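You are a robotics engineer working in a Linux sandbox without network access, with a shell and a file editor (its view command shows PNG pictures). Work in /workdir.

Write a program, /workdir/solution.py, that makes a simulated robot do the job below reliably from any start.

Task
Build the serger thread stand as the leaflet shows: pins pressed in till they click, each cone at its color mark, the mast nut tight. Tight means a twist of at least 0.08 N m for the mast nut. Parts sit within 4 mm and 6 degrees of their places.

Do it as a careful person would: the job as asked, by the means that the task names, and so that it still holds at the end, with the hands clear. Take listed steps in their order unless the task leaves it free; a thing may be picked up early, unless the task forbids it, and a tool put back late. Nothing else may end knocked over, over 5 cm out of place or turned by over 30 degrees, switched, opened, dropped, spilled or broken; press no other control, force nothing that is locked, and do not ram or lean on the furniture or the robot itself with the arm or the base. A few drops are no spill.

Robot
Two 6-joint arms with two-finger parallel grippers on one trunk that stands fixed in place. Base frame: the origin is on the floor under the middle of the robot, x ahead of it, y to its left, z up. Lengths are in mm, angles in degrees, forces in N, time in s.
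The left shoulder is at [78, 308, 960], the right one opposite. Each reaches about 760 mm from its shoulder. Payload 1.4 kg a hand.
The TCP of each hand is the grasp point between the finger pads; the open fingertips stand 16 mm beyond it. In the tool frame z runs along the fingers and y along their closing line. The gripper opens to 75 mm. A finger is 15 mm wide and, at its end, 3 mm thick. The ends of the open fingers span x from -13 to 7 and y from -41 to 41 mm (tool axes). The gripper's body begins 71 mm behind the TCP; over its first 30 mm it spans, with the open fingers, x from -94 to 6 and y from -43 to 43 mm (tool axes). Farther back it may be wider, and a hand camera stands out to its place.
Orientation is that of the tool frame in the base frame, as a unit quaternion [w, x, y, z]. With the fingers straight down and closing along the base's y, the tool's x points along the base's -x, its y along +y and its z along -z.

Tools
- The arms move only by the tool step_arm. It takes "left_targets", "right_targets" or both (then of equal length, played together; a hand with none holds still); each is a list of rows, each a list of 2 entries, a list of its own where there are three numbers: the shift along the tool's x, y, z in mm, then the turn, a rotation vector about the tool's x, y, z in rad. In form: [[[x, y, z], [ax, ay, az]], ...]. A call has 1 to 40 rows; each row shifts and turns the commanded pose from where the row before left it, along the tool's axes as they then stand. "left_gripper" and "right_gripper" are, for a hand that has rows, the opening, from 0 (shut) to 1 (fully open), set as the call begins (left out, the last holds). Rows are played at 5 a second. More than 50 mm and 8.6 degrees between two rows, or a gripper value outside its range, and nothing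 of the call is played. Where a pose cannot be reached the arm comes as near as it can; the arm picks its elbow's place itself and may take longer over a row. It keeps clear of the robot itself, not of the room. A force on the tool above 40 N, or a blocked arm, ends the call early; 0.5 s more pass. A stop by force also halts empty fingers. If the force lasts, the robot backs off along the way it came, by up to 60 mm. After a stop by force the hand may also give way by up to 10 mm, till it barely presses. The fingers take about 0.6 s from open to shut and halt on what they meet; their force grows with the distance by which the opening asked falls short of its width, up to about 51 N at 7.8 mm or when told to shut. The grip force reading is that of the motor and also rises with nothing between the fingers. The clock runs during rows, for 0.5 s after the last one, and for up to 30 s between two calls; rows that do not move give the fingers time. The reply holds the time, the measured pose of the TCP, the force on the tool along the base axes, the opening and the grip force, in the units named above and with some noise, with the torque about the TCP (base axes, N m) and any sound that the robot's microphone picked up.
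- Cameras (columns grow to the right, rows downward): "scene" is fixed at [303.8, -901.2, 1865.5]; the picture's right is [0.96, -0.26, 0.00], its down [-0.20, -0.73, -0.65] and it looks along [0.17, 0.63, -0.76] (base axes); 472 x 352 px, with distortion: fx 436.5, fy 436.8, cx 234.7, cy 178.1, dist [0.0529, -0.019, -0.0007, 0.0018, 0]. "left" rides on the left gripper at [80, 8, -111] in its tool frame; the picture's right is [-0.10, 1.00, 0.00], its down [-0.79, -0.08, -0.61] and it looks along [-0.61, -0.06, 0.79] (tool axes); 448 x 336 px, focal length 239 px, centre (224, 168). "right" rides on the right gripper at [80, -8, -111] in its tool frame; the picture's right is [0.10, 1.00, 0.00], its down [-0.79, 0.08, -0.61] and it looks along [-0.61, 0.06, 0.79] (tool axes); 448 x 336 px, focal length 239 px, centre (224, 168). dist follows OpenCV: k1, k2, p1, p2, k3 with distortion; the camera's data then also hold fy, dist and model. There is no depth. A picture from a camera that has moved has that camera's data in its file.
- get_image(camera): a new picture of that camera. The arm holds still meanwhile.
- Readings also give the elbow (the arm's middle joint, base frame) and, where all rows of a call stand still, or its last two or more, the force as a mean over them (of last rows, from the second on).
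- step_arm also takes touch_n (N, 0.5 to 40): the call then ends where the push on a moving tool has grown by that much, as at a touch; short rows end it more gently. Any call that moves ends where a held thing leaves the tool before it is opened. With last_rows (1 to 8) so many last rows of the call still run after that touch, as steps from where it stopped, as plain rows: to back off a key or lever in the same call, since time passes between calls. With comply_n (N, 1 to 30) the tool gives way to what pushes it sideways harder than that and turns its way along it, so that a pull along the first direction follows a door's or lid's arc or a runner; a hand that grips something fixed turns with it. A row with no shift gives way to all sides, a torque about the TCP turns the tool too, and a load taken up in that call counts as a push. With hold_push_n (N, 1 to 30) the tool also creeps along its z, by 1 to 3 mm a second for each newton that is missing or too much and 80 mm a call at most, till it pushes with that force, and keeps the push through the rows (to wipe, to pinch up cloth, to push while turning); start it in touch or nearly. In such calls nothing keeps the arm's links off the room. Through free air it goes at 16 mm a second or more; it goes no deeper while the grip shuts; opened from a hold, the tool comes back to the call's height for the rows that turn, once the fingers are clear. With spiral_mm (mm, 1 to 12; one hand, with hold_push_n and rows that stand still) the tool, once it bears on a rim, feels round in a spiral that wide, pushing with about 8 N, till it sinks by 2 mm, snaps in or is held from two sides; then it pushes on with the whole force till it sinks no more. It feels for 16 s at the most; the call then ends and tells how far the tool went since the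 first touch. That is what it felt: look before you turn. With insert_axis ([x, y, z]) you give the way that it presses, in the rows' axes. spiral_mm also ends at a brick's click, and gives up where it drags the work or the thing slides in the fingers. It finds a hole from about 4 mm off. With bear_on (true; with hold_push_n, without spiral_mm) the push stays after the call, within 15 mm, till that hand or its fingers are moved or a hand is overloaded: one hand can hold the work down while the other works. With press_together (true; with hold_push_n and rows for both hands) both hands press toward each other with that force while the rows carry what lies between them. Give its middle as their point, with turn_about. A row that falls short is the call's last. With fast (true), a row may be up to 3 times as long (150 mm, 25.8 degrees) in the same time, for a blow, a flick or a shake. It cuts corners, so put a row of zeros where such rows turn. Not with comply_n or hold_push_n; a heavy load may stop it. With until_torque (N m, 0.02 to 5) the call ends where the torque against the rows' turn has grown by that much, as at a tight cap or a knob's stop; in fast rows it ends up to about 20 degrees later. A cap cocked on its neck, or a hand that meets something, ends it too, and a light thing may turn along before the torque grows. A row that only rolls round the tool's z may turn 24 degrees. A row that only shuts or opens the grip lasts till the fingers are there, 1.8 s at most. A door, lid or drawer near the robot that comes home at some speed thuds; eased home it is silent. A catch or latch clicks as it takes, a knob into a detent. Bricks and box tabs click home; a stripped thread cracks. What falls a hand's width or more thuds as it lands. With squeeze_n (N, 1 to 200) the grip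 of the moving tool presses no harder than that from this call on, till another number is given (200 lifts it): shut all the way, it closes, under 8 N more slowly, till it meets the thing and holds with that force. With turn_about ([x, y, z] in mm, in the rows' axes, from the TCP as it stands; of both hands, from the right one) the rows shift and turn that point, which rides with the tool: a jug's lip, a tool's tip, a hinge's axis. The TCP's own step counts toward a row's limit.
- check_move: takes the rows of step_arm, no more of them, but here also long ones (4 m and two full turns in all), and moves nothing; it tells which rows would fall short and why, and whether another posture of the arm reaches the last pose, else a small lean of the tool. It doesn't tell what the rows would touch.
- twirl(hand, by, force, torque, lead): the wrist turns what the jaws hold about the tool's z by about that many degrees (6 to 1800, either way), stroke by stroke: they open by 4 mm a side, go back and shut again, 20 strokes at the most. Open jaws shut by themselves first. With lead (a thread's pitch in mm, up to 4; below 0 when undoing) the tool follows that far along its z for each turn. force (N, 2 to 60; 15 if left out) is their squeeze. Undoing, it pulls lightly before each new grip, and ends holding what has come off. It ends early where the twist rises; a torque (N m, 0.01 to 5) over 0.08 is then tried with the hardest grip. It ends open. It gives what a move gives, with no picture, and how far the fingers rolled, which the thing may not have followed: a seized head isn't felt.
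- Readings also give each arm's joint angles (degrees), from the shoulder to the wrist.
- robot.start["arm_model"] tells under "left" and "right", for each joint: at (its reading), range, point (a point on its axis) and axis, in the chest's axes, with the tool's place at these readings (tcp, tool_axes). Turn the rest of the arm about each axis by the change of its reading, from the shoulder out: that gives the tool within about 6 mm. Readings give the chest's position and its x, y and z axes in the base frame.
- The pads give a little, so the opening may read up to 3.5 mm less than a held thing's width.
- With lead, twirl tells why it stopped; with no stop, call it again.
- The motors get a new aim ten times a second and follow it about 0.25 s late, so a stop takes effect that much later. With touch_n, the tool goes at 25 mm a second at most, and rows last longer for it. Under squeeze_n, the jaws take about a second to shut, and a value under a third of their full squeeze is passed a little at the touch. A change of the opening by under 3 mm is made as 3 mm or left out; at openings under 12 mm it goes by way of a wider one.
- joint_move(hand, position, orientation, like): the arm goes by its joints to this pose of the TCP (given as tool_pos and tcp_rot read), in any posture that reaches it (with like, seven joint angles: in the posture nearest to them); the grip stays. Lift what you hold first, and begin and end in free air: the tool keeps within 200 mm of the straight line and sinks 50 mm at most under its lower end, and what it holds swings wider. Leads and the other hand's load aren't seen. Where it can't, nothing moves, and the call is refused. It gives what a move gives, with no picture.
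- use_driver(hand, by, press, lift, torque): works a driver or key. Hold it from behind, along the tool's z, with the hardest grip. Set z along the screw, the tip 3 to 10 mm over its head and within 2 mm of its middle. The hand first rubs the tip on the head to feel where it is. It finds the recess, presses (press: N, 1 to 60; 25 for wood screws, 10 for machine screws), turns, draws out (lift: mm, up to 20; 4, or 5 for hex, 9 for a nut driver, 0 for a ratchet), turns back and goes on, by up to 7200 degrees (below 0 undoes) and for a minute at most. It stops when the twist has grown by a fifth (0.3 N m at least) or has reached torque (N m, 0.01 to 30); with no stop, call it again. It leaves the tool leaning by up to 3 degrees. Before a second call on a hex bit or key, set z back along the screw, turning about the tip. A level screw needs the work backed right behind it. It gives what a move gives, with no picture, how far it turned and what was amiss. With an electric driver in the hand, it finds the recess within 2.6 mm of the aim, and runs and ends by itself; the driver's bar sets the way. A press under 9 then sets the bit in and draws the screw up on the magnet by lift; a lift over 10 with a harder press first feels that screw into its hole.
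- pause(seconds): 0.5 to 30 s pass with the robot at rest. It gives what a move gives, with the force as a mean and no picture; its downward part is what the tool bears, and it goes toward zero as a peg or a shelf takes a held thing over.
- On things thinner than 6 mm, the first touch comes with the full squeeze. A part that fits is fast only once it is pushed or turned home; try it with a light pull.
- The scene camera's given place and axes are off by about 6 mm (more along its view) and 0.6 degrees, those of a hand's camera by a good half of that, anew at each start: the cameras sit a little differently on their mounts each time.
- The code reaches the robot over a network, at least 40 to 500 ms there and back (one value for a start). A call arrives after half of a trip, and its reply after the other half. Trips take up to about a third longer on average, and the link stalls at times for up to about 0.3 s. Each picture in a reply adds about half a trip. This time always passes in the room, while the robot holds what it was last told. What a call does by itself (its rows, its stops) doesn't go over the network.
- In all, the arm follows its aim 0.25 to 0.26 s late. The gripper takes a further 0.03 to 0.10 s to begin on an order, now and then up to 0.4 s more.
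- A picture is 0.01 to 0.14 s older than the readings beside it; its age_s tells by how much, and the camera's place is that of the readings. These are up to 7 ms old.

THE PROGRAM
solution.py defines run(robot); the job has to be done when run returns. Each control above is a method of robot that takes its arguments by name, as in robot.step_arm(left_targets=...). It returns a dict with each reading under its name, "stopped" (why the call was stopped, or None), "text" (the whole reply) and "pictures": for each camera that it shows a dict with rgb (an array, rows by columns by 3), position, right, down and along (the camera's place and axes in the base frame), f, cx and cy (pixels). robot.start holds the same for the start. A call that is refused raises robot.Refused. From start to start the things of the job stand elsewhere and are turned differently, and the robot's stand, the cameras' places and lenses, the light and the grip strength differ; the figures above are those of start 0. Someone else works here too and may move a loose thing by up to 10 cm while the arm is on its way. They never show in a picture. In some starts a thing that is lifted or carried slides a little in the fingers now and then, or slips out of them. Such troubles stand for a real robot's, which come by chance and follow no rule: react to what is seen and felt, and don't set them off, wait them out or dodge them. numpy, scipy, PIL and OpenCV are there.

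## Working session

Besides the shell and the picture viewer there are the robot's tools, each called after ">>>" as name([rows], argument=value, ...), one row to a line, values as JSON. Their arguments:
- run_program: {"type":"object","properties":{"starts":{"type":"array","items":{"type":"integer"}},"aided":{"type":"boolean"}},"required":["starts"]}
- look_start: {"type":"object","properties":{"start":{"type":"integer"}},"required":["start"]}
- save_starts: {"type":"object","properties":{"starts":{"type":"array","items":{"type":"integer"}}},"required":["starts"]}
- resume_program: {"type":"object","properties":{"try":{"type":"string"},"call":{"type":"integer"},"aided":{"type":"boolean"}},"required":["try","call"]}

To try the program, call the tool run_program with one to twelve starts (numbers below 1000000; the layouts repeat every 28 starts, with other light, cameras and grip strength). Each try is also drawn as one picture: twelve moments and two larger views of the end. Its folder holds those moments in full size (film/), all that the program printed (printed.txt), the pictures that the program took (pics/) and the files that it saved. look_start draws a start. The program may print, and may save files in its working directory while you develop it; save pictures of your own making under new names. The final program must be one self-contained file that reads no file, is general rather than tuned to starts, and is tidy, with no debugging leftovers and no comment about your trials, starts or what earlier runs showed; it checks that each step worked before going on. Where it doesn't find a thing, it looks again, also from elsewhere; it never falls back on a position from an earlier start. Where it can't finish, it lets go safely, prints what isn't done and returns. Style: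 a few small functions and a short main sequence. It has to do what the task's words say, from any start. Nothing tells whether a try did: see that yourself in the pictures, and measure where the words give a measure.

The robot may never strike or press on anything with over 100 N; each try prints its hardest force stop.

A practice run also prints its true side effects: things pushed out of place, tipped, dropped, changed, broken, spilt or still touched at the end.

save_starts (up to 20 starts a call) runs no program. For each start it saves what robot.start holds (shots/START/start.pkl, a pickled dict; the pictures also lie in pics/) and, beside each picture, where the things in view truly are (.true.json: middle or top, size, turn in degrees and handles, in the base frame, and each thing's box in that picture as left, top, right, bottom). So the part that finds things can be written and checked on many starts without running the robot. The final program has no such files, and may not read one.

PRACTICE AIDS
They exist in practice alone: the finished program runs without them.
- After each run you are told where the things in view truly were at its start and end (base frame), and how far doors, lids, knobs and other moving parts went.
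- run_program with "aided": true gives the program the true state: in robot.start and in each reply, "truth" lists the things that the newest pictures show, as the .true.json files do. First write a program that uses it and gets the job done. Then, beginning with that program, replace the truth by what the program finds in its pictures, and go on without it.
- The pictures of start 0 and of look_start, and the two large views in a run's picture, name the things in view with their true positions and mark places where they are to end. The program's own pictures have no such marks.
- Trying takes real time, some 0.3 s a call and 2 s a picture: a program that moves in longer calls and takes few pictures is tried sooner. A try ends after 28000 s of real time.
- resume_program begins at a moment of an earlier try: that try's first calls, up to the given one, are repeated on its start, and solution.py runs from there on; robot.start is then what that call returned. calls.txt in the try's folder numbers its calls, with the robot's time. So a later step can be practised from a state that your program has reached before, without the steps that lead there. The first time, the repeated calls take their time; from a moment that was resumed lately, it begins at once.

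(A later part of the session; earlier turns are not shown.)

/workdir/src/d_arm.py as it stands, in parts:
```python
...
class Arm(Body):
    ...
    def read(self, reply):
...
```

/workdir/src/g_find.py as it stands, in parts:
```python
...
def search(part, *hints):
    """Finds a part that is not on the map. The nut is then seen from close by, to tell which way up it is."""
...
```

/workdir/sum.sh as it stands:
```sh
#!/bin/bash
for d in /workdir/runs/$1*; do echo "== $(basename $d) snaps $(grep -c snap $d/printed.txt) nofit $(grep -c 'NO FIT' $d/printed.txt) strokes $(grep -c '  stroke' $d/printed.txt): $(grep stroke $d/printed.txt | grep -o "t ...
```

```bash
cd /workdir && ./sum.sh 041; for s in 383 385; do grep -E "stroke|top:|Trouble|built|Gave" runs/041_start$s/printed.txt | cut -c1-170 | tail -40; done
```

```text
== 041_start383 snaps 4 nofit 0 strokes 24: -0.00 -0.05 0.02 0.19 0.34 0.30 
The stand is built.
== 041_start385 snaps 4 nofit 0 strokes 34: 0.04 -0.01 0.20 0.09 0.48 0.18 
Trouble: the holder has moved
The stand is built.
    top: nut [ 45.05  -0.33 219.97] bar [ 45.29  -0.7  201.95] heading -6.4
    stroke #913 torque [0.13, 0.07, 0.01] twist 0.00 idle [ 0.    0.02 -0.04] turned -105 open 25.9
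    stroke #920 torque [0.02, 0.01, 0.01] twist 0.00 idle [0.06 0.06 0.02] turned -105 open 25.6
    top: nut [ 44.78  -0.44 219.53] bar [ 44.99  -0.44 202.07] heading -6.6
    stroke #929 torque [0.0, 0.01, 0.05] twist 0.00 idle [0.06 0.07 0.06] turned -105 open 25.9
    stroke #936 torque [0.02, 0.05, 0.04] twist 0.00 idle [0.01 0.07 0.04] turned -105 open 25.6
    top: nut [ 44.78  -0.1  219.09] bar [ 45.21  -0.39 202.07] heading -6.6
    stroke #945 torque [-0.04, -0.05, 0.05] twist 0.00 idle [0.07 0.03 0.06] turned -105 open 25.9
    stroke #953 torque [0.02, 0.02, 0.05] twist 0.00 idle [-0.01 -0.01  0.06] turned -105 open 25.9
    top: nut [ 44.81  -0.32 218.46] bar [ 45.04  -0.41 202.1 ] heading -7.4
    stroke #962 torque [-0.02, -0.02, 0.03] twist 0.00 idle [0.03 0.03 0.04] turned -105 open 25.9
    stroke #970 torque [0.04, 0.07, 0.01] twist 0.00 idle [ 0.02  0.08 -0.  ] turned -105 open 25.9
    top: nut [ 44.73  -0.33 217.95] bar [ 45.29  -0.5  202.02] heading -7.6
    stroke #980 torque [-0.01, 0.05, 0.04] twist 0.00 idle [0.05 0.02 0.05] turned -105 open 25.6
    stroke #987 torque [0.04, 0.07, 0.04] twist 0.00 idle [0.   0.04 0.03] turned -105 open 25.9
    top: nut [ 44.81  -0.02 217.34] bar [ 45.26  -0.22 202.06] heading -8.5
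    stroke #997 torque [0.01, 0.06, 0.02] twist 0.00 idle [0.06 0.06 0.02] turned -105 open 25.6
    stroke #1005 torque [0.05, 0.1, 0.07] twist 0.00 idle [0.05 0.09 0.06] turned -105 open 25.9
    top: nut [ 44.69  -0.3  216.84] bar [ 45.29  -0.43 202.01] heading -8.2
    stroke #1014 torque [0.02, 0.0, -0.04] twist 0.00 idle [ 0.04  0.04 -0.02] turned -105 open 25.6
    stroke #1021 torque [0.07, 0.09, 0.04] twist 0.00 idle [-0.01  0.04  0.03] turned -105 open 25.9
    top: nut [ 44.45  -0.36 216.25] bar [ 45.06  -0.35 202.08] heading -8.7
    stroke #1030 torque [0.06, 0.07, 0.05] twist 0.00 idle [0.04 0.04 0.04] turned -105 open 25.6
    stroke #1038 torque [-0.01, -0.03, 0.02] twist -0.01 idle [0.04 0.04 0.04] turned -105 open 25.9
    top: nut [ 45.01  -0.09 215.48] bar [ 45.26  -0.23 202.07] heading -8.8
    stroke #1048 torque [-0.02, -0.01, 0.05] twist -0.01 idle [0.04 0.04 0.04] turned -105 open 25.6
    stroke #1057 torque [0.06, 0.07, 0.03] twist -0.00 idle [0.04 0.04 0.04] turned -105 open 25.9
    top: nut [ 45.06  -0.12 214.87] bar [ 45.07  -0.3  202.08] heading -7.4
    stroke #1066 torque [-0.01, -0.03, -0.01] twist -0.05 idle [0.04 0.04 0.04] turned -105 open 25.6
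    stroke #1073 torque [-0.05, -0.03, 0.04] twist 0.02 idle [0.04 0.04 0.04] turned -105 open 25.9
    top: nut [ 45.12  -0.14 214.18] bar [ 45.1   -0.35 202.03] heading -8.3
    stroke #1082 torque [-0.01, -0.03, 0.24] twist 0.19 idle [0.04 0.04 0.04] turned -94 open 25.6
    stroke #1090 torque [-0.03, -0.02, 0.37] twist 0.34 idle [0.04 0.04 0.04] turned -33 open 25.6
    top: nut [ 45.26   0.3  213.88] bar [ 44.87   0.17 202.06] heading -1.5
    stroke #1097 torque [0.04, -0.06, 0.33] twist 0.30 idle [0.04 0.04 0.04] turned -33 open 25.6
    top: nut [ 46.04   0.6  214.12] bar [ 45.76   0.42 202.15] heading -15.7
    top: nut [ 46.     0.22 214.2 ] bar [ 45.72   0.14 202.21] heading -7.6
    top: nut [ 45.42  -0.   213.96] bar [ 45.21  -0.   202.07] heading -2.3
    top: nut [ 45.22  -0.1  213.92] bar [ 44.78  -0.28 202.08] heading -1.9
The stand is built.
    top: nut [ 45.21  -0.43 218.1 ] bar [ 45.59  -0.49 202.1 ] heading -9.2
    stroke #1058 torque [0.05, -0.03, 0.0] twist 0.00 idle [0.03 0.08 0.03] turned -75 open 26.0
    stroke #1066 torque [0.08, -0.03, 0.05] twist 0.00 idle [0.03 0.09 0.08] turned -75 open 26.0
    top: nut [ 45.56  -1.7  216.26] bar [ 45.69  -0.19 202.17] heading -8.7
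    stroke #1077 torque [-0.01, 0.11, 0.04] twist -0.03 idle [0.05 0.04 0.06] turned -75 open 26.2
    stroke #1086 torque [0.08, 0.06, 0.12] twist 0.06 idle [0.05 0.04 0.06] turned -75 open 26.0
    top: nut [ 44.23  -0.31 215.7 ] bar [ 45.13   2.51 202.14] heading 7.8
    stroke #1095 torque [0.04, -0.15, 0.1] twist 0.06 idle [0.05 0.04 0.06] turned -75 open 26.0
    stroke #1102 torque [0.01, -0.11, 0.0] twist -0.03 idle [0.05 0.04 0.06] turned -75 open 26.0
    top: nut [ 46.1   -1.01 215.44] bar [ 45.5   -0.45 202.13] heading -4.3
    stroke #1113 torque [0.14, 0.0, 0.14] twist 0.10 idle [0.05 0.04 0.06] turned -75 open 26.0
    stroke #1119 torque [0.04, -0.08, 0.21] twist 0.21 idle [0.05 0.04 0.06] turned -49 open 25.8
    top: nut [ 45.84   0.08 216.32] bar [ 45.6   -0.92 202.12] heading 9.5
    stroke #1130 torque [0.0, 0.05, 0.0] twist -0.08 idle [0.05 0.04 0.06] turned -75 open 26.0
    stroke #1139 torque [0.05, 0.01, 0.01] twist -0.02 idle [0.05 0.04 0.06] turned -75 open 26.0
    top: nut [ 45.44  -0.3  216.08] bar [ 45.5   -0.63 202.03] heading -7.2
    stroke #1148 torque [0.01, -0.03, 0.01] twist -0.02 idle [0.05 0.04 0.06] turned -75 open 25.5
    stroke #1156 torque [0.04, -0.03, 0.04] twist -0.01 idle [0.05 0.04 0.06] turned -75 open 26.0
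    top: nut [ 44.73   0.19 215.88] bar [ 45.51  -0.38 202.11] heading -7.8
    stroke #1166 torque [0.03, 0.0, 0.01] twist -0.02 idle [0.05 0.04 0.06] turned -75 open 25.5
    stroke #1174 torque [0.06, 0.0, 0.02] twist -0.04 idle [0.05 0.04 0.06] turned -75 open 26.0
    top: nut [ 45.12  -0.36 215.46] bar [ 45.82  -0.06 202.  ] heading -7.6
    stroke #1185 torque [-0.02, 0.13, 0.03] twist -0.05 idle [0.05 0.04 0.06] turned -75 open 25.5
    stroke #1193 torque [0.03, -0.03, 0.07] twist 0.04 idle [0.05 0.04 0.06] turned -75 open 26.0
    top: nut [ 44.69  -0.3  215.01] bar [ 45.49  -0.26 202.12] heading -8.2
    stroke #1202 torque [0.0, -0.14, 0.01] twist -0.01 idle [0.05 0.04 0.06] turned -75 open 25.5
    stroke #1210 torque [0.05, -0.11, 0.18] twist 0.20 idle [0.05 0.04 0.06] turned -49 open 26.0
    top: nut [ 45.25  -0.3  214.64] bar [ 45.45  -0.75 202.12] heading -2.3
    stroke #1219 torque [0.04, -0.02, 0.16] twist 0.09 idle [0.05 0.04 0.06] turned -75 open 25.5
    stroke #1226 torque [-0.06, 0.18, 0.51] twist 0.48 idle [0.05 0.04 0.06] turned -23 open 25.5
    top: nut [ 44.67   0.58 214.39] bar [ 43.83  -0.01 202.25] heading -12.1
    top: nut [ 44.68   0.55 214.37] bar [ 44.77   0.69 202.11] heading -3.3
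    top: nut [ 44.98   0.17 214.38] bar [ 44.96   0.01 202.12] heading -1.9
    top: nut [ 45.15   0.1  214.21] bar [ 45.81  -1.32 202.06] heading 0.9
    stroke #1243 torque [0.03, -0.01, 0.22] twist 0.18 idle [0.05 0.04 0.06] turned -24 open 26.0
    top: nut [ 45.5   -0.17 214.37] bar [ 45.15  -0.52 202.23] heading -9.0
    top: nut [ 45.12   0.21 214.4 ] bar [ 44.93   0.06 202.14] heading -1.6
    top: nut [ 45.45  -0.14 214.26] bar [ 45.26  -0.54 202.06] heading -1.5
    top: nut [ 46.26  -0.53 214.27] bar [ 45.55  -0.69 202.03] heading -1.3
The stand is built.
```

View /workdir/runs/041_start385/film.png

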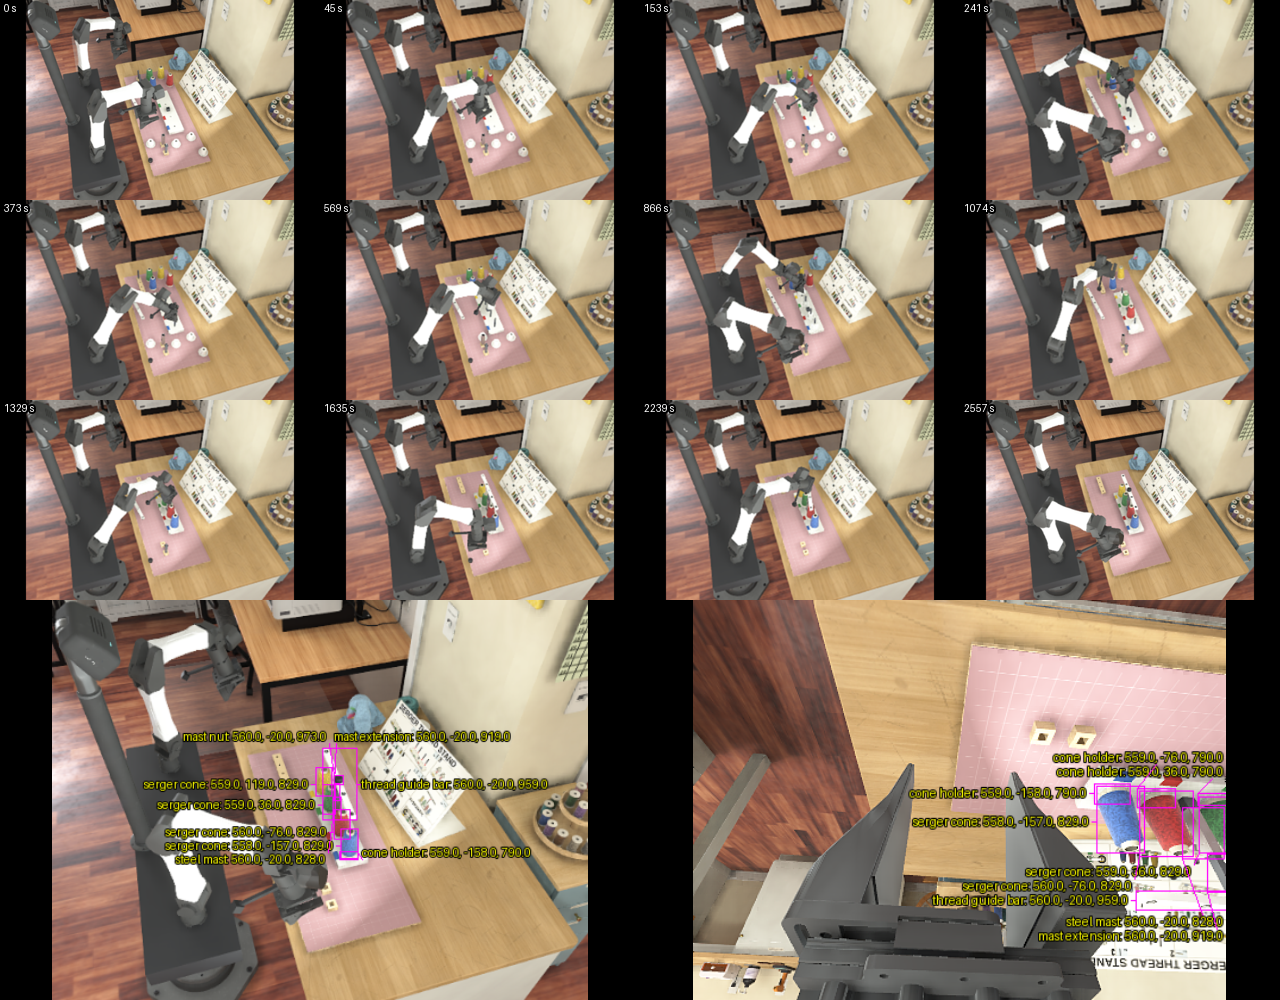

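```bash
cd /workdir; ls -la --time-style=full-iso solution.py; for s in 383 385; do ls -la --time-style=full-iso runs/041_start$s | sort -k6,7 | awk '{print $6,$7,$9}' | sed -n '2p;3p;$p'; ls -la --time-style=full-iso runs/041_start$s/pics | sort -k6,7 | awk '{print $6,$7,$9}' | sed -n '2p;3p;$p'; ls runs/041_start$s/pics | wc -l; done; for d in runs/038_*; do echo $d $(stat -c %y $d/film.png) $(ls $d/pics | wc -l); done; uptime; df -h /workdir | tail -1; ps aux --sort=-%cpu | head -5
```

```text
-rw-r--r-- 1 agent agent 89395 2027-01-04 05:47:28.811485270 +0000 solution.py
1970-01-01 00:00:00.000000000 calls.txt
1970-01-01 00:00:00.000000000 film.png
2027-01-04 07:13:20.443673558 .
1970-01-01 00:00:00.000000000 656_left.json
1970-01-01 00:00:00.000000000 080_left.json
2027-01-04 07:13:20.443673558 ..
364
1970-01-01 00:00:00.000000000 calls.txt
1970-01-01 00:00:00.000000000 film.png
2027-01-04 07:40:33.367733240 .
1970-01-01 00:00:00.000000000 070_right.json
1970-01-01 00:00:00.000000000 839_left.json
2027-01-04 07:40:33.367733240 ..
384
runs/038_start336 1970-01-01 00:00:00.000000000 +0000 404
runs/038_start338 1970-01-01 00:00:00.000000000 +0000 368
runs/038_start343 1970-01-01 00:00:00.000000000 +0000 394
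runs/038_start344 1970-01-01 00:00:00.000000000 +0000 382
runs/038_start345 1970-01-01 00:00:00.000000000 +0000 356
runs/038_start347 1970-01-01 00:00:00.000000000 +0000 400
runs/038_start348 1970-01-01 00:00:00.000000000 +0000 388
runs/038_start349 1970-01-01 00:00:00.000000000 +0000 350
runs/038_start350 1970-01-01 00:00:00.000000000 +0000 430
runs/038_start353 1970-01-01 00:00:00.000000000 +0000 522
runs/038_start354 1970-01-01 00:00:00.000000000 +0000 366
runs/038_start363 1970-01-01 00:00:00.000000000 +0000 372
 07:41:16 up 10:37,  0 users,  load average: 0.04, 0.04, 0.01
/dev/vda        252G  7.3G   74G   9% /
USER       PID %CPU %MEM    VSZ   RSS TTY      STAT START   TIME COMMAND
root         1  0.4  0.3  65900 13860 ?        S<Ll Jan03   2:33 /process_api --firecracker-init --addr 0.0.0.0:2024 --max-ws-buffer-size 32768 --block-local-connections --log-vsock-port 5002 --control-vsock-port 5001 --listen-vsock-port 2024 --tcp-readiness-only --auth-required
root      4551  0.2  0.0      0     0 ?        I    04:31   0:24 [kdamond.0]
root        15  0.0  0.0      0     0 ?        I    Jan03   0:04 [rcu_preempt]
```

```bash
cd /workdir && for d in runs/037_* runs/038_* runs/039* runs/040* runs/041*; do echo $d $(stat -c %y $d) $(wc -l < $d/calls.txt); done
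```

```text
runs/037_start127 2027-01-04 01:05:08.846866128 +0000 1018
runs/037_start132 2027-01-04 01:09:46.666876282 +0000 1081
runs/037_start311 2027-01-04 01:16:58.906892080 +0000 988
runs/037_start313 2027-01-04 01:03:02.486861509 +0000 1067
runs/037_start314 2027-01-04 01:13:44.094884960 +0000 1075
runs/037_start323 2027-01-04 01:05:34.030867048 +0000 1031
runs/037_start330 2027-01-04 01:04:05.226863802 +0000 967
runs/037_start332 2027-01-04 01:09:33.482875800 +0000 1026
runs/038_start336 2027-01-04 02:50:53.503098020 +0000 1050
runs/038_start338 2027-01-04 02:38:49.835071570 +0000 898
runs/038_start343 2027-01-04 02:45:39.215086533 +0000 980
runs/038_start344 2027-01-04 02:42:10.119078891 +0000 949
runs/038_start345 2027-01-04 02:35:40.575064653 +0000 829
runs/038_start347 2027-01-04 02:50:08.031096358 +0000 996
runs/038_start348 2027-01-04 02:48:55.435093704 +0000 995
runs/038_start349 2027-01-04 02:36:28.503066405 +0000 849
runs/038_start350 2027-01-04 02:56:31.091110358 +0000 1109
runs/038_start353 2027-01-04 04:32:15.847320325 +0000 1620
runs/038_start354 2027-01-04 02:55:07.823107315 +0000 950
runs/038_start363 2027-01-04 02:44:01.687082968 +0000 914
runs/039_start353 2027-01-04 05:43:53.911477415 +0000 914
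runs/040_start353 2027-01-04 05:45:55.011481841 +0000 4
runs/041_start383 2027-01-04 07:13:20.443673558 +0000 1113
runs/041_start385 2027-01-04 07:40:33.367733240 +0000 1259
```

```bash
cd /workdir && grep -n "strokes" runs/041_start385/printed.txt; awk '/ strokes /{f=1} f' runs/041_start385/printed.txt | cut -c1-330 | head -120
```

```text
367: strokes right at [-4. -8. 16.] dir [ 0.4   0.7  -0.59] w 27 75
 strokes right at [-4. -8. 16.] dir [ 0.4   0.7  -0.59] w 27 75
  look 164 #928 right tool [ 0.58  0.04 -0.28  0.08  0.14 -0.04] mat 0.90 racks 0.98 | mast m0.00 s0 e0.0 [ 0.  0.  0.  0.  0. -0.] | extension m0.89 s84 e1.0 [ 0.43 -0.52 -0.03  0.34  0.07  0.63] | bar m0.89 s243 e0.9 [ 0.94 -0.02 -0.09  0.24 -0.28  0.08] | nut m0.70 s62 e1.3 [ 0.65 -1.05  0.1   0.16  0.27  0.31]
    top: nut [ 46.19  -0.3  220.39] bar [ 45.94   0.03 201.91] heading 3.1
    stroke #934 torque [0.07, -0.05, 0.02] twist 0.00 idle [0.04 0.03 0.06] turned -75 open 26.0
  look 165 #938 right tool [-0.82  0.28 -0.29 -0.07 -0.06  0.07] mat 0.89 racks 0.76 | mast m0.00 s0 e0.0 [ 0.  0.  0.  0.  0. -0.] | extension m0.80 s78 e0.5 [ 0.42 -0.3  -0.03  0.05 -0.05 -8.13] | bar m0.87 s218 e0.7 [ 0.76  0.1  -0.03  0.09 -0.44 -8.64] | nut m0.66 s65 e0.8 [ 0.57 -0.46  0.02  0.08  0.11 -0.11]
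    top: nut [ 45.73   0.07 220.41] bar [ 45.75   0.14 201.97] heading -5.5
    stroke #945 torque [0.06, -0.03, 0.03] twist 0.00 idle [0.06 0.01 0.07] turned -75 open 25.8
    stroke #954 torque [0.04, -0.02, 0.05] twist 0.00 idle [ 0.04 -0.02  0.05] turned -75 open 26.2
  look 166 #958 right tool [ 0.53  0.12  0.17  0.11  0.15 -0.04] mat 0.83 racks 0.76 | mast m0.00 s0 e0.0 [ 0.  0.  0.  0.  0. -0.] | extension m0.85 s83 e0.6 [ 0.61 -0.22  0.03 -0.12 -0.03 -0.88] | bar m0.84 s217 e0.9 [ 0.93 -0.08  0.01  0.08 -0.31 -0.06] | nut m0.73 s65 e0.4 [-0.15 -0.29 -0.28  0.38 -0.04  0.06]
    top: nut [ 45.09  -0.31 220.13] bar [ 45.92  -0.17 202.01] heading -5.6
    stroke #963 torque [0.05, -0.04, 0.08] twist 0.00 idle [0.05 0.04 0.12] turned -75 open 25.8
    stroke #972 torque [0.03, 0.06, 0.01] twist 0.00 idle [ 0.08  0.03 -0.02] turned -75 open 26.2
  look 167 #976 right tool [ 0.12  0.01 -0.03  0.03  0.02  0.03] mat 0.85 racks 0.75 | mast m0.00 s0 e0.0 [ 0.  0.  0.  0.  0. -0.] | extension m0.82 s83 e0.6 [ 0.32 -0.28 -0.01  0.23  0.01  0.18] | bar m0.87 s217 e0.6 [ 0.63  0.16  0.02  0.03 -0.42 -0.49] | nut m0.65 s65 e0.8 [-0.25 -0.25 -0.33  0.33 -0.1  -0.08]
    top: nut [ 44.99  -0.36 219.8 ] bar [ 45.64   0.1  202.02] heading -6.0
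    stroke #982 torque [0.06, -0.04, 0.04] twist 0.00 idle [0.02 0.04 0.08] turned -75 open 25.5
    stroke #989 torque [0.04, 0.03, 0.05] twist 0.00 idle [-0.01  0.07  0.06] turned -75 open 26.2
  look 168 #993 right tool [ 0.08 -0.27 -0.05  0.08  0.04  0.11] mat 0.87 racks 0.77 | mast m0.00 s0 e0.0 [ 0.  0.  0.  0.  0. -0.] | extension m0.78 s83 e0.6 [ 0.49 -0.26 -0.01  0.12 -0.03 -0.33] | bar m0.85 s211 e0.8 [ 0.83 -0.2   0.05  0.12 -0.49 -1.47] | nut m0.63 s65 e0.5 [ 0.03 -0.5  -0.51  0.17  0.05 -0.07]
    top: nut [ 45.37  -0.34 219.29] bar [ 45.8   -0.29 202.05] heading -7.5
    stroke #1000 torque [0.02, 0.11, 0.03] twist 0.00 idle [0.06 0.14 0.03] turned -75 open 25.5
    stroke #1009 torque [0.07, 0.0, 0.02] twist 0.00 idle [0.05 0.03 0.06] turned -75 open 26.2
  look 169 #1013 right tool [ 0.17 -1.04 -0.91  0.21 -0.04  0.11] mat 0.81 racks 0.78 | mast m0.00 s0 e0.0 [ 0.  0.  0.  0.  0. -0.] | extension m0.83 s82 e0.6 [ 0.21 -0.23 -0.05  0.34  0.06  0.04] | bar m0.84 s203 e0.8 [ 0.85 -0.19  0.09  0.04 -0.27 -0.6 ] | nut m0.63 s65 e1.0 [ 0.1  -0.5  -0.34  0.25  0.14 -0.09]
    top: nut [ 45.42  -0.29 218.95] bar [ 45.81  -0.3  202.09] heading -8.1
    stroke #1019 torque [0.06, 0.0, 0.02] twist 0.00 idle [0.07 0.07 0.08] turned -75 open 25.8
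    stroke #1028 torque [0.05, -0.02, 0.01] twist 0.00 idle [-0.02  0.02  0.03] turned -75 open 26.0
  look 170 #1032 right tool [-0.3   0.07 -0.03  0.04  0.04 -0.09] mat 0.83 racks 0.77 | mast m0.00 s0 e0.0 [ 0.  0.  0.  0.  0. -0.] | extension m0.82 s79 e0.8 [ 0.4  -0.43 -0.05  0.29 -0.07 -0.06] | bar m0.83 s199 e0.9 [ 0.76 -0.48  0.12  0.06 -0.26 -0.99] | nut m0.59 s65 e0.7 [-0.19 -0.38 -0.33  0.35  0.   -0.1 ]
    top: nut [ 45.13  -0.4  218.63] bar [ 45.68  -0.58 202.12] heading -9.1
    stroke #1038 torque [0.01, 0.09, 0.04] twist 0.00 idle [0.05 0.03 0.02] turned -75 open 25.8
    stroke #1047 torque [-0.03, -0.06, -0.03] twist 0.00 idle [ 0.05  0.03 -0.04] turned -75 open 26.0
  look 171 #1051 right tool [ 0.05 -0.08 -0.09 -0.06  0.02  0.04] mat 0.83 racks 0.80 | mast m0.00 s0 e0.0 [ 0.  0.  0.  0.  0. -0.] | extension m0.83 s82 e1.0 [ 0.22 -0.49 -0.09  0.48 -0.06 -0.02] | bar m0.84 s198 e0.8 [ 0.66 -0.4   0.1   0.09 -0.31 -0.09] | nut m0.62 s65 e0.5 [-0.15 -0.46 -0.53  0.26  0.05 -0.03]
    top: nut [ 45.21  -0.43 218.1 ] bar [ 45.59  -0.49 202.1 ] heading -9.2
    stroke #1058 torque [0.05, -0.03, 0.0] twist 0.00 idle [0.03 0.08 0.03] turned -75 open 26.0
    stroke #1066 torque [0.08, -0.03, 0.05] twist 0.00 idle [0.03 0.09 0.08] turned -75 open 26.0
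  look 172 #1070 right tool [-0.12 -0.04 -0.07  0.17  0.07 -0.03] mat 0.79 racks 0.76 | mast m0.00 s0 e0.0 [ 0.  0.  0.  0.  0. -0.] | extension m0.82 s77 e0.7 [ 0.43 -0.38 -0.03  0.25 -0.12  0.37] | bar m0.80 s192 e0.7 [ 0.71 -0.08  0.17  0.08 -0.03  0.47] | nut m0.62 s66 e2.0 [-0.77 -1.62 -1.83  0.03 -0.36  0.14]
    top: nut [ 45.56  -1.7  216.26] bar [ 45.69  -0.19 202.17] heading -8.7
    stroke #1077 torque [-0.01, 0.11, 0.04] twist -0.03 idle [0.05 0.04 0.06] turned -75 open 26.2
    stroke #1086 torque [0.08, 0.06, 0.12] twist 0.06 idle [0.05 0.04 0.06] turned -75 open 26.0
  look 173 #1090 right tool [ 0.01 -0.6  -0.74 -0.14 -0.12 -0.33] mat 0.87 racks 0.74 | mast m0.00 s0 e0.0 [ 0.  0.  0.  0.  0. -0.] | extension m0.78 s98 e1.7 [-0.04 -0.91 -0.18  0.76 -0.2   9.27] | bar m0.77 s245 e2.5 [-0.25  2.5   0.14 -0.04 -0.24 16.55] | nut m0.62 s66 e1.7 [-0.77  0.32 -0.56  0.51 -0.64 -0.08]
    top: nut [ 44.23  -0.31 215.7 ] bar [ 45.13   2.51 202.14] heading 7.8
    stroke #1095 torque [0.04, -0.15, 0.1] twist 0.06 idle [0.05 0.04 0.06] turned -75 open 26.0
    stroke #1102 torque [0.01, -0.11, 0.0] twist -0.03 idle [0.05 0.04 0.06] turned -75 open 26.0
  look 174 #1106 right tool [ 0.23  0.    0.17 -0.04 -0.01  0.  ] mat 0.83 racks 0.74 | mast m0.00 s0 e0.0 [ 0.  0.  0.  0.  0. -0.] | extension m0.86 s86 e0.7 [ 0.31 -0.42 -0.06  0.16  0.02 -7.02] | bar m0.82 s193 e0.7 [  0.43  -0.51   0.13   0.03  -0.25 -12.12] | nut m0.65 s66 e1.7 [ 0.1  -1.49 -0.26  0.27 -0.95  0.02]
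    top: nut [ 46.1   -1.01 215.44] bar [ 45.5   -0.45 202.13] heading -4.3
    stroke #1113 torque [0.14, 0.0, 0.14] twist 0.10 idle [0.05 0.04 0.06] turned -75 open 26.0
    stroke #1119 torque [0.04, -0.08, 0.21] twist 0.21 idle [0.05 0.04 0.06] turned -49 open 25.8
  look 175 #1123 right tool [-1.07 -0.05  0.08  0.02 -0.06 -0.06] mat 0.85 racks 0.74 | mast m0.00 s0 e0.0 [ 0.  0.  0.  0.  0. -0.] | extension m0.82 s101 e1.6 [ 0.01 -0.86 -0.18  0.7  -0.18  8.53] | bar m0.81 s264 e1.1 [ 0.66 -0.88  0.12  0.12 -0.34 13.76] | nut m0.63 s64 e0.9 [ 0.66 -0.53  0.88 -0.31  0.76 -0.11]
    top: nut [ 45.84   0.08 216.32] bar [ 45.6   -0.92 202.12] heading 9.5
    stroke #1130 torque [0.0, 0.05, 0.0] twist -0.08 idle [0.05 0.04 0.06] turned -75 open 26.0
    stroke #1139 torque [0.05, 0.01, 0.01] twist -0.02 idle [0.05 0.04 0.06] turned -75 open 26.0
  look 176 #1143 right tool [ 0.06 -0.21 -0.15 -0.01 -0.1  -0.01] mat 0.83 racks 0.74 | mast m0.00 s0 e0.0 [ 0.  0.  0.  0.  0. -0.] | extension m0.87 s86 e0.8 [  0.22  -0.41  -0.09   0.33  -0.04 -10.39] | bar m0.88 s189 e0.8 [  0.39  -0.7    0.03   0.1   -0.48 -16.64] | nut m0.55 s65 e0.5 [ 0.11 -0.52 -0.24  0.05 -0.02  0.05]
    top: nut [ 45.44  -0.3  216.08] bar [ 45.5   -0.63 202.03] heading -7.2
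    stroke #1148 torque [0.01, -0.03, 0.01] twist -0.02 idle [0.05 0.04 0.06] turned -75 open 25.5
    stroke #1156 torque [0.04, -0.03, 0.04] twist -0.01 idle [0.05 0.04 0.06] turned -75 open 26.0
  look 177 #1160 right tool [ 0.3   0.2   0.4   0.08  0.05 -0.06] mat 0.80 racks 0.74 | mast m0.00 s0 e0.0 [ 0.  0.  0.  0.  0. -0.] | extension m0.82 s80 e0.7 [ 0.43 -0.4  -0.05  0.23 -0.16 -0.76] | bar m0.83 s186 e0.6 [ 0.55 -0.32  0.11  0.01 -0.19 -0.6 ] | nut m0.62 s65 e0.8 [-0.06  0.32 -0.2   0.14  0.06 -0.09]
    top: nut [ 44.73   0.19 215.88] bar [ 45.51  -0.38 202.11] heading -7.8
    stroke #1166 torque [0.03, 0.0, 0.01] twist -0.02 idle [0.05 0.04 0.06] turned -75 open 25.5
    stroke #1174 torque [0.06, 0.0, 0.02] twist -0.04 idle [0.05 0.04 0.06] turned -75 open 26.0
  look 178 #1178 right tool [-0.09 -0.25 -0.42  0.13  0.04  0.05] mat 0.87 racks 0.76 | mast m0.00 s0 e0.0 [ 0.  0.  0.  0.  0. -0.] | extension m0.87 s83 e0.7 [ 0.29 -0.32 -0.06  0.26  0.04  0.24] | bar m0.84 s187 e0.8 [ 0.82  0.05 -0.    0.02 -0.3   0.19] | nut m0.56 s66 e0.5 [-0.16 -0.34 -0.42  0.24 -0.2  -0.2 ]
    top: nut [ 45.12  -0.36 215.46] bar [ 45.82  -0.06 202.  ] heading -7.6
    stroke #1185 torque [-0.02, 0.13, 0.03] twist -0.05 idle [0.05 0.04 0.06] turned -75 open 25.5
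    stroke #1193 torque [0.03, -0.03, 0.07] twist 0.04 idle [0.05 0.04 0.06] turned -75 open 26.0
  look 179 #1197 right tool [-0.03 -0.02  0.05 -0.06  0.01  0.06] mat 0.83 racks 0.74 | mast m0.00 s0 e0.0 [ 0.  0.  0.  0.  0. -0.] | extension m0.84 s83 e0.9 [ 0.26 -0.45 -0.08  0.37 -0.06 -0.4 ] | bar m0.83 s171 e0.5 [ 0.52 -0.19  0.12  0.09 -0.42 -0.64] | nut m0.77 s65 e1.0 [-0.43 -0.   -0.45  0.44 -0.04 -0.26]
    top: nut [ 44.69  -0.3  215.01] bar [ 45.49  -0.26 202.12] heading -8.2
    stroke #1202 torque [0.0, -0.14, 0.01] twist -0.01 idle [0.05 0.04 0.06] turned -75 open 25.5
    stroke #1210 torque [0.05, -0.11, 0.18] twist 0.20 idle [0.05 0.04 0.06] turned -49 open 26.0
  look 180 #1214 right tool [ 0.19  0.1   0.01 -0.1   0.06  0.02] mat 0.83 racks 0.77 | mast m0.00 s0 e0.0 [ 0.  0.  0.  0.  0. -0.] | extension m0.84 s90 e0.5 [ 0.31 -0.25 -0.03  0.08 -0.    0.43] | bar m0.81 s200 e0.9 [ 0.55 -0.68  0.12  0.06 -0.23  5.89] | nut m0.74 s65 e0.7 [-0.03 -0.39 -0.37  0.22 -0.19  0.05]
    top: nut [ 45.25  -0.3  214.64] bar [ 45.45  -0.75 202.12] heading -2.3
    stroke #1219 torque [0.04, -0.02, 0.16] twist 0.09 idle [0.05 0.04 0.06] turned -75 open 25.5
    stroke #1226 torque [-0.06, 0.18, 0.51] twist 0.48 idle [0.05 0.04 0.06] turned -23 open 25.5
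  look 181 #1228 right tool [ 0.78 -0.36  0.29  0.1   0.09  0.23] mat 0.86 | mast m1.00 s6 e1.2 [ 0.02 -0.02  0.    0.1   0.15  0.2 ] | extension m0.90 s123 e0.6 [-0.53  0.17 -0.12 -0.19 -0.5  -8.05] | bar m0.89 s238 e1.0 [-1.17 -0.05  0.25 -0.43 -0.44 -9.78] | nut m0.94 s38 e2.1 [ 0.16  0.65 -0.25 -0.58  0.14 -0.01]
    top: nut [ 44.67   0.58 214.39] bar [ 43.83  -0.01 202.25] heading -12.1
  look 182 #1231 right tool [-0.16 -0.44 -0.04  0.18 -0.06  0.06] mat 0.83 | mast m0.50 s8 e0.7 [-0.03 -0.01 -0.05  0.14 -0.25 -0.1 ] | extension m0.88 s123 e1.0 [-0.08 -0.15  0.03 -0.39 -0.24  8.06] | bar m0.85 s240 e0.8 [-0.37  0.63  0.11 -0.63 -0.18  8.81] | nut m0.93 s39 e1.6 [ 0.15  0.62 -0.03 -0.34  0.07  0.01]
    top: nut [ 44.68   0.55 214.37] bar [ 44.77   0.69 202.11] heading -3.3
  look 183 #1234 right tool [-0.26  0.4  -0.01 -0.02 -0.02 -0.02] mat 0.87 racks 0.99 | mast m0.40 s10 e0.8 [-0.04 -0.05 -0.07  0.33 -0.28 -0.01] | extension m0.88 s123 e0.9 [ 0.04 -0.28 -0.07 -0.11 -0.1   1.97] | bar m0.85 s240 e1.0 [-0.04  0.01  0.12 -0.49 -0.03  1.39] | nut m0.98 s38 e1.0 [ 0.1   0.13  0.01 -0.17  0.09  0.01]
    top: nut [ 44.98   0.17 214.38] bar [ 44.96   0.01 202.12] heading -1.9
  look 184 #1239 right tool [-0.18 -0.41 -0.14  0.16 -0.01 -0.02] mat 0.83 racks 0.73 | mast m0.00 s0 e0.0 [0. 0. 0. 0. 0. 0.] | extension m0.89 s96 e1.2 [ 0.68 -0.72 -0.07  0.27  0.02  2.22] | bar m0.78 s216 e1.6 [ 0.85 -1.29  0.06  0.06 -0.02  2.77] | nut m0.77 s65 e0.2 [ 0.17 -0.03 -0.17  0.26  0.45 -0.18]
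    top: nut [ 45.15   0.1  214.21] bar [ 45.81  -1.32 202.06] heading 0.9
    stroke #1243 torque [0.03, -0.01, 0.22] twist 0.18 idle [0.05 0.04 0.06] turned -24 open 26.0
  look 185 #1245 right tool [ 0.15 -0.09  0.06 -0.04  0.04  0.03] mat 0.90 | mast m0.00 s1 e0.0 [0. 0. 0. 0. 0. 0.] | extension m0.90 s123 e0.6 [ 0.26 -0.02 -0.04 -0.35  0.21 -8.13] | bar m0.88 s255 e1.5 [ 0.14 -0.52  0.23 -0.13 -0.17 -9.82] | nut m0.93 s39 e1.3 [ 0.25 -0.47  0.17 -0.11  0.15 -0.02]
    top: nut [ 45.5   -0.17 214.37] bar [ 45.15  -0.52 202.23] heading -9.0
  look 186 #1248 right tool [-0.17 -0.12 -0.01  0.03 -0.04  0.02] mat 0.86 | mast m0.00 s2 e0.0 [0. 0. 0. 0. 0. 0.] | extension m0.87 s122 e0.8 [-0.01 -0.28  0.   -0.21 -0.17  5.98] | bar m0.88 s257 e1.3 [-0.08  0.05  0.14 -0.51 -0.17  7.34] | nut m0.93 s41 e1.4 [ 0.23  0.07  0.03 -0.22  0.1   0.03]
    top: nut [ 45.12   0.21 214.4 ] bar [ 44.93   0.06 202.14] heading -1.6
  look 187 #1251 right tool [ 0.12  0.41  0.03 -0.05  0.02 -0.02] mat 0.83 | mast m0.00 s2 e0.0 [0. 0. 0. 0. 0. 0.] | extension m0.88 s122 e1.3 [ 0.32 -0.51 -0.07 -0.07 -0.05  0.59] | bar m0.87 s256 e1.3 [ 0.28 -0.53  0.06 -0.29 -0.24  0.11] | nut m0.92 s41 e1.5 [ 0.23 -0.41 -0.15 -0.05  0.04  0.02]
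    top: nut [ 45.45  -0.14 214.26] bar [ 45.26  -0.54 202.06] heading -1.5
  look 188 #1256 right tool [ 0.1  -0.11  0.12 -0.07  0.01 -0.01] mat 0.82 racks 0.74 | mast m0.00 s0 e0.0 [0. 0. 0. 0. 0. 0.] | extension m0.84 s91 e0.9 [ 0.17 -0.49 -0.09  0.36  0.02 -0.34] | bar m0.80 s209 e0.9 [ 0.57 -0.67  0.03  0.14 -0.16  0.17] | nut m0.75 s65 e1.3 [ 0.56 -1.25  0.01 -0.41 -0.08  0.12]
    top: nut [ 46.26  -0.53 214.27] bar [ 45.55  -0.69 202.03] heading -1.3
The stand is built.
                                                                                                                                                                                                                                                                                                                                          
```

```bash
cd /workdir && for d in runs/032_* runs/037_* runs/038_* runs/039* runs/041*; do echo "== $d $(grep ' strokes ' $d/printed.txt | tr '\n' ' ')"; python3 - $d <<'E'
import re,sys
t=open(sys.argv[1]+'/printed.txt').read()
out=[]
for l in t.split('\n'):
    m=re.search(r'stroke #.*twist (-?[\d.]+)',l)
    if m: out.append(m.group(1))
    m=re.search(r'top: nut \[(.*?)\] bar \[(.*?)\] heading (-?[\d.]+)',l)
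    if m: out.append('[%.1f %.0f]'%(float(m.group(1).split()[2])-float(m.group(2).split()[2])-12,float(m.group(3))))
print(' '.join(out[-26:]))
E
done
```

```text
== runs/032_start113  strokes right at [-4. -8. 16.] dir [ 0.4   0.7  -0.59] w 27 75 
0.06 0.01 [2.2 -4] 0.06 -0.03 [2.6 -6] 0.07 0.05 [2.3 -6] 0.06 0.04 [1.9 -5] 0.07 0.05 [1.6 -6] 0.09 0.09 [1.1 -7] 0.17 0.29 [0.9 2] 0.48 [0.5 2] [0.5 1] [0.3 -6] [0.1 -0]
== runs/032_start116  strokes left at [-7. -2. 18.] dir [ 0.65  0.17 -0.74] w 27 105 
0.06 0.08 [3.0 -8] 0.07 0.09 [2.3 -8] -0.08 0.11 [1.8 -9] 0.01 0.03 [1.2 -8] -0.06 0.06 [0.7 -9] 0.03 0.06 [0.1 -8] 0.32 0.19 [-0.2 1] 0.18 [-0.0 -12] [0.2 -4] [0.3 -2] [0.3 -2]
== runs/032_start118  strokes left at [-8. -2. 17.] dir [ 0.72  0.19 -0.67] w 27 75 
0.05 [2.1 -8] 0.08 0.01 [1.7 -9] 0.07 0.03 [1.2 -9] 0.08 0.03 [0.8 -8] 0.09 -0.01 [0.5 -8] 0.08 0.04 [0.1 -4] 0.03 0.31 [-0.3 2] 0.38 0.22 [0.2 -12] [0.1 -5] [0.2 -1] [-0.1 -1]
== runs/032_start122  strokes right at [-0. -7. 18.] dir [ 0.    0.67 -0.74] w 27 105 
0.06 0.05 [4.4 -8] 0.07 0.04 [3.8 -8] 0.05 0.04 [3.5 -9] 0.04 0.00 [3.0 -9] -0.01 0.02 [2.6 -9] 0.04 0.08 [2.2 -9] 0.32 0.17 [2.0 -0] 0.30 [-0.0 -14] [-0.4 -7] [-0.6 -2] [-0.9 -1]
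== runs/032_start127 

== runs/032_start128  strokes right at [-4. -8. 16.] dir [ 0.4   0.7  -0.59] w 27 75 
0.05 [2.4 -7] 0.06 0.04 [1.9 -7] 0.02 0.08 [1.5 -7] -0.01 0.08 [1.1 -7] 0.05 0.08 [0.7 -8] 0.00 0.04 [0.2 -8] 0.03 0.25 [0.2 2] 0.39 0.32 [0.2 -14] [-0.2 -8] [-0.3 -2] [0.1 -1]
== runs/032_start132  strokes right at [-4. -8. 16.] dir [ 0.4   0.7  -0.59] w 27 75 
0.04 [2.2 -1] 0.06 0.05 [1.2 -7] 0.01 0.02 [1.0 -8] 0.05 -0.01 [0.5 -4] 0.02 -0.02 [0.4 -8] 0.04 0.05 [0.1 -6] 0.08 0.48 [-0.1 -2] 0.29 0.22 [0.2 -12] [0.4 -8] [0.3 -3] [0.2 1]
== runs/032_start136  strokes left at [-9. -2. 16.] dir [ 0.78  0.21 -0.59] w 27 75 
0.04 [0.4 -4] 0.02 0.00 [1.6 -6] 0.04 0.04 [1.3 -3] 0.06 0.07 [0.9 -4] 0.05 0.09 [0.4 -4] 0.09 0.08 [-0.0 -8] 0.00 0.33 [-0.4 -2] 0.27 0.16 [0.1 -12] [0.1 -5] [-0.3 -2] [-0.3 -2]
== runs/037_start127  strokes left at [-8. -2. 17.] dir [ 0.72  0.19 -0.67] w 27 75 
0.01 [1.7 -9] 0.10 0.02 [1.3 -9] 0.01 0.06 [1.0 -8] -0.03 0.05 [0.5 -8] 0.06 0.06 [0.2 -8] 0.08 0.07 [-0.5 -8] 0.05 0.23 [-0.9 0] 0.34 0.34 [-1.0 -16] [-0.8 -8] [-0.8 -2] [-0.8 -1]
== runs/037_start132  strokes right at [-4. -8. 16.] dir [ 0.4   0.7  -0.59] w 27 75 
0.04 [2.7 -8] 0.02 0.01 [2.2 -7] 0.07 0.04 [1.8 -8] -0.07 0.11 [1.5 -6] 0.13 0.11 [1.2 -7] 0.12 0.16 [0.9 4] 0.08 0.31 [0.7 5] 0.38 0.29 [0.6 5] [0.6 -4] [0.4 -7] [0.5 -2]
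== runs/037_start311  strokes left at [-6. -2. 19.] dir [ 0.57  0.15 -0.81] w 27 105 
[-0.9 3] 0.28 [-0.5 7] [-0.4 8] [-0.4 8] [-0.4 3] 0.28 [-0.2 6] [-0.1 8] [0.2 8] [-0.7 2] 0.25 [-0.1 7] [-0.0 8] [0.2 8] [-0.3 2] 0.18 [-0.3 7] [0.3 8] [0.4 7] [-0.3 2] 0.20 [-0.4 -11] [-0.0 -3] [0.1 -2] [0.1 -2]
== runs/037_start313  strokes right at [-2. -7. 18.] dir [ 0.17  0.65 -0.74] w 27 75 
0.03 [1.7 -8] 0.03 0.10 [1.4 -8] 0.06 0.07 [1.1 -9] 0.07 0.08 [0.2 -9] 0.09 0.07 [-0.2 -8] 0.13 0.07 [-0.8 -9] 0.03 0.30 [-0.5 -1] 0.21 0.39 [-1.0 -14] [-0.7 -8] [-0.5 -2] [-0.2 -0]
== runs/037_start314  strokes left at [-7. -2. 18.] dir [ 0.65  0.17 -0.74] w 27 75 
0.04 [2.0 -9] 0.04 0.06 [1.6 -9] 0.02 0.07 [1.5 -8] 0.03 0.04 [1.0 -8] 0.04 0.05 [0.3 -9] -0.04 0.04 [-0.2 -9] 0.12 0.29 [-0.5 -1] 0.28 0.22 [0.0 -15] [0.2 -7] [0.4 -2] [0.2 -1]
== runs/037_start323  strokes left at [-8. -2. 17.] dir [ 0.72  0.19 -0.67] w 27 75 
0.04 [2.2 -8] 0.05 0.03 [1.8 -9] 0.04 0.09 [1.3 -9] 0.01 0.03 [1.0 -8] 0.01 0.04 [0.6 -9] 0.07 0.07 [0.0 -8] 0.13 0.27 [-0.4 0] 0.40 0.37 [-0.5 -15] [-0.4 -8] [0.1 -1] [0.0 -1]
== runs/037_start330  strokes left at [-7. -2. 18.] dir [ 0.65  0.17 -0.74] w 27 90 
-0.02 0.07 [2.4 -9] -0.01 0.08 [1.8 -8] 0.05 0.07 [1.4 -8] 0.05 0.08 [1.0 -9] 0.02 -0.04 [0.3 -8] 0.00 0.01 [-0.2 -9] 0.39 0.27 [-0.2 -1] 0.31 [-0.4 -15] [-0.2 -7] [0.1 -2] [-0.1 -2]
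== runs/037_start332  strokes left at [-9. -2. 16.] dir [ 0.78  0.21 -0.59] w 27 75 
0.02 0.09 [1.6 -6] 0.01 0.08 [1.4 -5] 0.03 0.07 [0.8 -7] 0.04 0.09 [0.2 -8] 0.08 0.05 [-0.2 -8] 0.04 0.08 [-0.5 -1] 0.21 0.35 [-0.4 -2] 0.49 [-0.5 -18] [-0.7 -9] [-0.5 -2] [-0.6 -2]
== runs/038_start336  strokes right at [-4. -8. 16.] dir [ 0.4   0.7  -0.59] w 27 60 
0.03 [2.0 -9] 0.12 0.00 [1.8 -9] -0.00 0.00 [1.6 -9] 0.02 0.06 [1.2 -9] 0.01 -0.06 [0.8 -9] -0.08 0.08 [0.5 -9] 0.04 0.34 [0.4 -2] 0.28 0.32 [0.2 -13] [0.1 -8] [-0.2 -2] [0.0 -0]
== runs/038_start338  strokes left at [-6. -4. 18.] dir [ 0.58  0.33 -0.74] w 27 105 
0.05 0.06 [3.6 -7] 0.11 -0.03 [3.3 -6] 0.07 0.03 [2.8 -8] 0.05 0.06 [2.0 -7] 0.01 0.10 [1.3 -8] 0.02 0.09 [0.6 -8] 0.31 0.23 [0.4 2] 0.21 [0.2 -14] [0.1 -6] [0.3 -2] [0.3 -1]
== runs/038_start343  strokes left at [-6. -3. 19.] dir [ 0.51  0.29 -0.81] w 27 105 
-0.00 -0.00 [2.9 -8] 0.05 0.02 [2.5 -8] 0.05 0.07 [1.8 -8] 0.05 0.04 [1.1 -8] 0.03 0.08 [0.6 -7] 0.06 0.08 [0.0 -8] 0.27 0.30 [-0.1 -2] 0.37 [-0.1 -16] [0.0 -8] [0.2 -1] [0.5 -1]
== runs/038_start344  strokes right at [-0. -7. 18.] dir [ 0.    0.67 -0.74] w 27 105 
0.04 0.01 [3.7 -8] 0.02 0.10 [3.3 -9] 0.04 0.04 [2.9 -8] 0.02 0.07 [2.4 -8] 0.02 0.01 [1.9 -9] 0.04 0.03 [1.7 -9] 0.21 0.31 [1.5 -1] 0.35 [0.1 -15] [-0.0 -8] [-0.1 -2] [-0.3 -2]
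== runs/038_start345  strokes left at [-6. -2. 19.] dir [ 0.57  0.15 -0.81] w 27 105 
0.09 0.05 [2.8 -8] 0.08 0.01 [2.2 -8] 0.04 0.08 [1.7 -8] 0.00 0.04 [1.0 -8] 0.03 0.05 [0.3 -8] -0.01 0.05 [-0.3 -8] 0.45 0.14 [-0.6 2] 0.22 [-0.3 8] [-0.1 11] [-0.0 12] [0.4 1]
== runs/038_start347  strokes left at [-6. -2. 19.] dir [ 0.57  0.15 -0.81] w 27 90 
0.08 [1.9 -8] 0.01 -0.01 [1.8 -8] 0.08 -0.04 [1.3 -8] 0.10 -0.01 [0.8 -8] 0.04 0.01 [0.4 -8] 0.15 0.14 [-0.2 1] 0.11 0.21 [-0.4 -3] 0.47 0.38 [-0.1 -17] [-0.1 -9] [-0.1 -2] [-0.1 -1]
== runs/038_start348  strokes left at [-8. -2. 17.] dir [ 0.72  0.19 -0.67] w 27 75 
0.01 0.06 [2.1 -9] 0.05 -0.08 [1.8 -8] 0.02 0.05 [1.2 -9] 0.05 0.08 [0.9 -8] 0.04 0.10 [0.7 -8] 0.19 0.12 [0.4 2] 0.26 0.33 [0.6 0] 0.30 [0.4 -16] [0.6 -7] [0.7 -2] [0.3 -1]
== runs/038_start349  strokes right at [-2. -7. 18.] dir [ 0.17  0.65 -0.74] w 27 90 
0.04 0.07 [3.6 -8] -0.03 0.04 [3.2 -8] 0.03 0.05 [2.2 -8] 0.05 0.01 [1.4 -9] 0.07 0.04 [0.8 -9] 0.06 0.08 [0.2 -9] 0.48 0.43 [0.5 1] 0.35 [-0.3 -15] [-0.3 -9] [-0.2 -2] [0.2 -1]
== runs/038_start350  strokes left at [-9. -2. 16.] dir [ 0.78  0.21 -0.59] w 27 75 
0.07 0.01 [1.0 -7] 0.04 0.06 [0.8 -7] 0.05 0.08 [0.8 -7] 0.02 0.02 [0.3 -7] 0.06 0.27 [0.4 1] 0.11 0.07 [0.5 -5] 0.20 0.29 [0.7 2] 0.23 [-0.2 -5] [-0.1 -9] [0.2 -3] [0.2 -1]
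== runs/038_start353  strokes right at [-0. -7. 18.] dir [ 0.    0.67 -0.74] w 27 105  strokes right at [-0. -7. 18.] dir [ 0.    0.67 -0.74] w 27 105  strokes right at [-0. -7. 18.] dir [ 0.    0.67 -0.74] w 27 105  strokes left at [-7.  0. 18.] dir [ 0.67  0.   -0.74] w 27 90 
0.19 [0.3 2] 0.17 0.35 [0.4 -2] 0.30 0.29 [0.4 0] 0.30 0.32 [0.3 1] 0.24 0.29 [0.3 -2] 0.28 0.35 [0.3 -1] 0.35 0.39 [0.4 -1] 0.54 0.57 [0.0 -5] [0.6 -13] [0.6 -5] [0.2 -2]
== runs/038_start354  strokes right at [-2. -7. 18.] dir [ 0.17  0.65 -0.74] w 27 90 
0.04 0.02 [-1.0 -8] 0.09 0.03 [-1.5 -8] 0.20 -0.01 [-1.5 -4] 0.44 0.02 [-1.1 -4] 0.02 0.03 [-1.2 -4] 0.24 -0.05 [-1.4 -4] 0.47 0.56 [-1.2 -2] 0.55 [-1.3 -16] [-0.9 -10] [-0.6 -2] [-0.4 -1]
== runs/038_start363  strokes left at [-6. -4. 18.] dir [ 0.58  0.33 -0.74] w 27 105 
0.02 0.00 [3.7 -8] 0.02 0.00 [3.1 -8] 0.06 0.08 [2.5 -8] 0.05 0.09 [1.8 -8] 0.02 0.01 [1.2 -8] -0.03 -0.01 [0.3 -8] 0.34 0.31 [-0.1 -0] 0.31 [0.1 -15] [0.3 -8] [0.4 -2] [0.3 -1]
== runs/039_start353  strokes right at [-0. -6. 19.] dir [ 0.    0.59 -0.81] w 27 105 
0.00 [4.2 -7] 0.00 0.00 [3.7 -7] 0.00 0.00 [3.2 -7] 0.00 0.00 [2.6 -8] 0.00 0.00 [2.0 -8] 0.05 0.04 [1.4 -9] 0.00 0.09 [1.1 2] 0.38 0.31 [0.2 -16] [-0.1 -8] [0.0 -2] [-0.2 -2]
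== runs/041_start383  strokes left at [-6. -2. 19.] dir [ 0.57  0.15 -0.81] w 27 105 
0.00 0.00 [3.3 -8] 0.00 0.00 [2.8 -8] 0.00 0.00 [2.2 -9] 0.00 -0.01 [1.4 -9] -0.01 -0.00 [0.8 -7] -0.05 0.02 [0.2 -8] 0.19 0.34 [-0.2 -2] 0.30 [-0.0 -16] [-0.0 -8] [-0.1 -2] [-0.2 -2]
== runs/041_start385  strokes right at [-4. -8. 16.] dir [ 0.4   0.7  -0.59] w 27 75 
-0.08 -0.02 [2.1 -7] -0.02 -0.01 [1.8 -8] -0.02 -0.04 [1.5 -8] -0.05 0.04 [0.9 -8] -0.01 0.20 [0.5 -2] 0.09 0.48 [0.1 -12] [0.3 -3] [0.3 -2] [0.2 1] 0.18 [0.1 -9] [0.3 -2] [0.2 -2] [0.2 -1]
```

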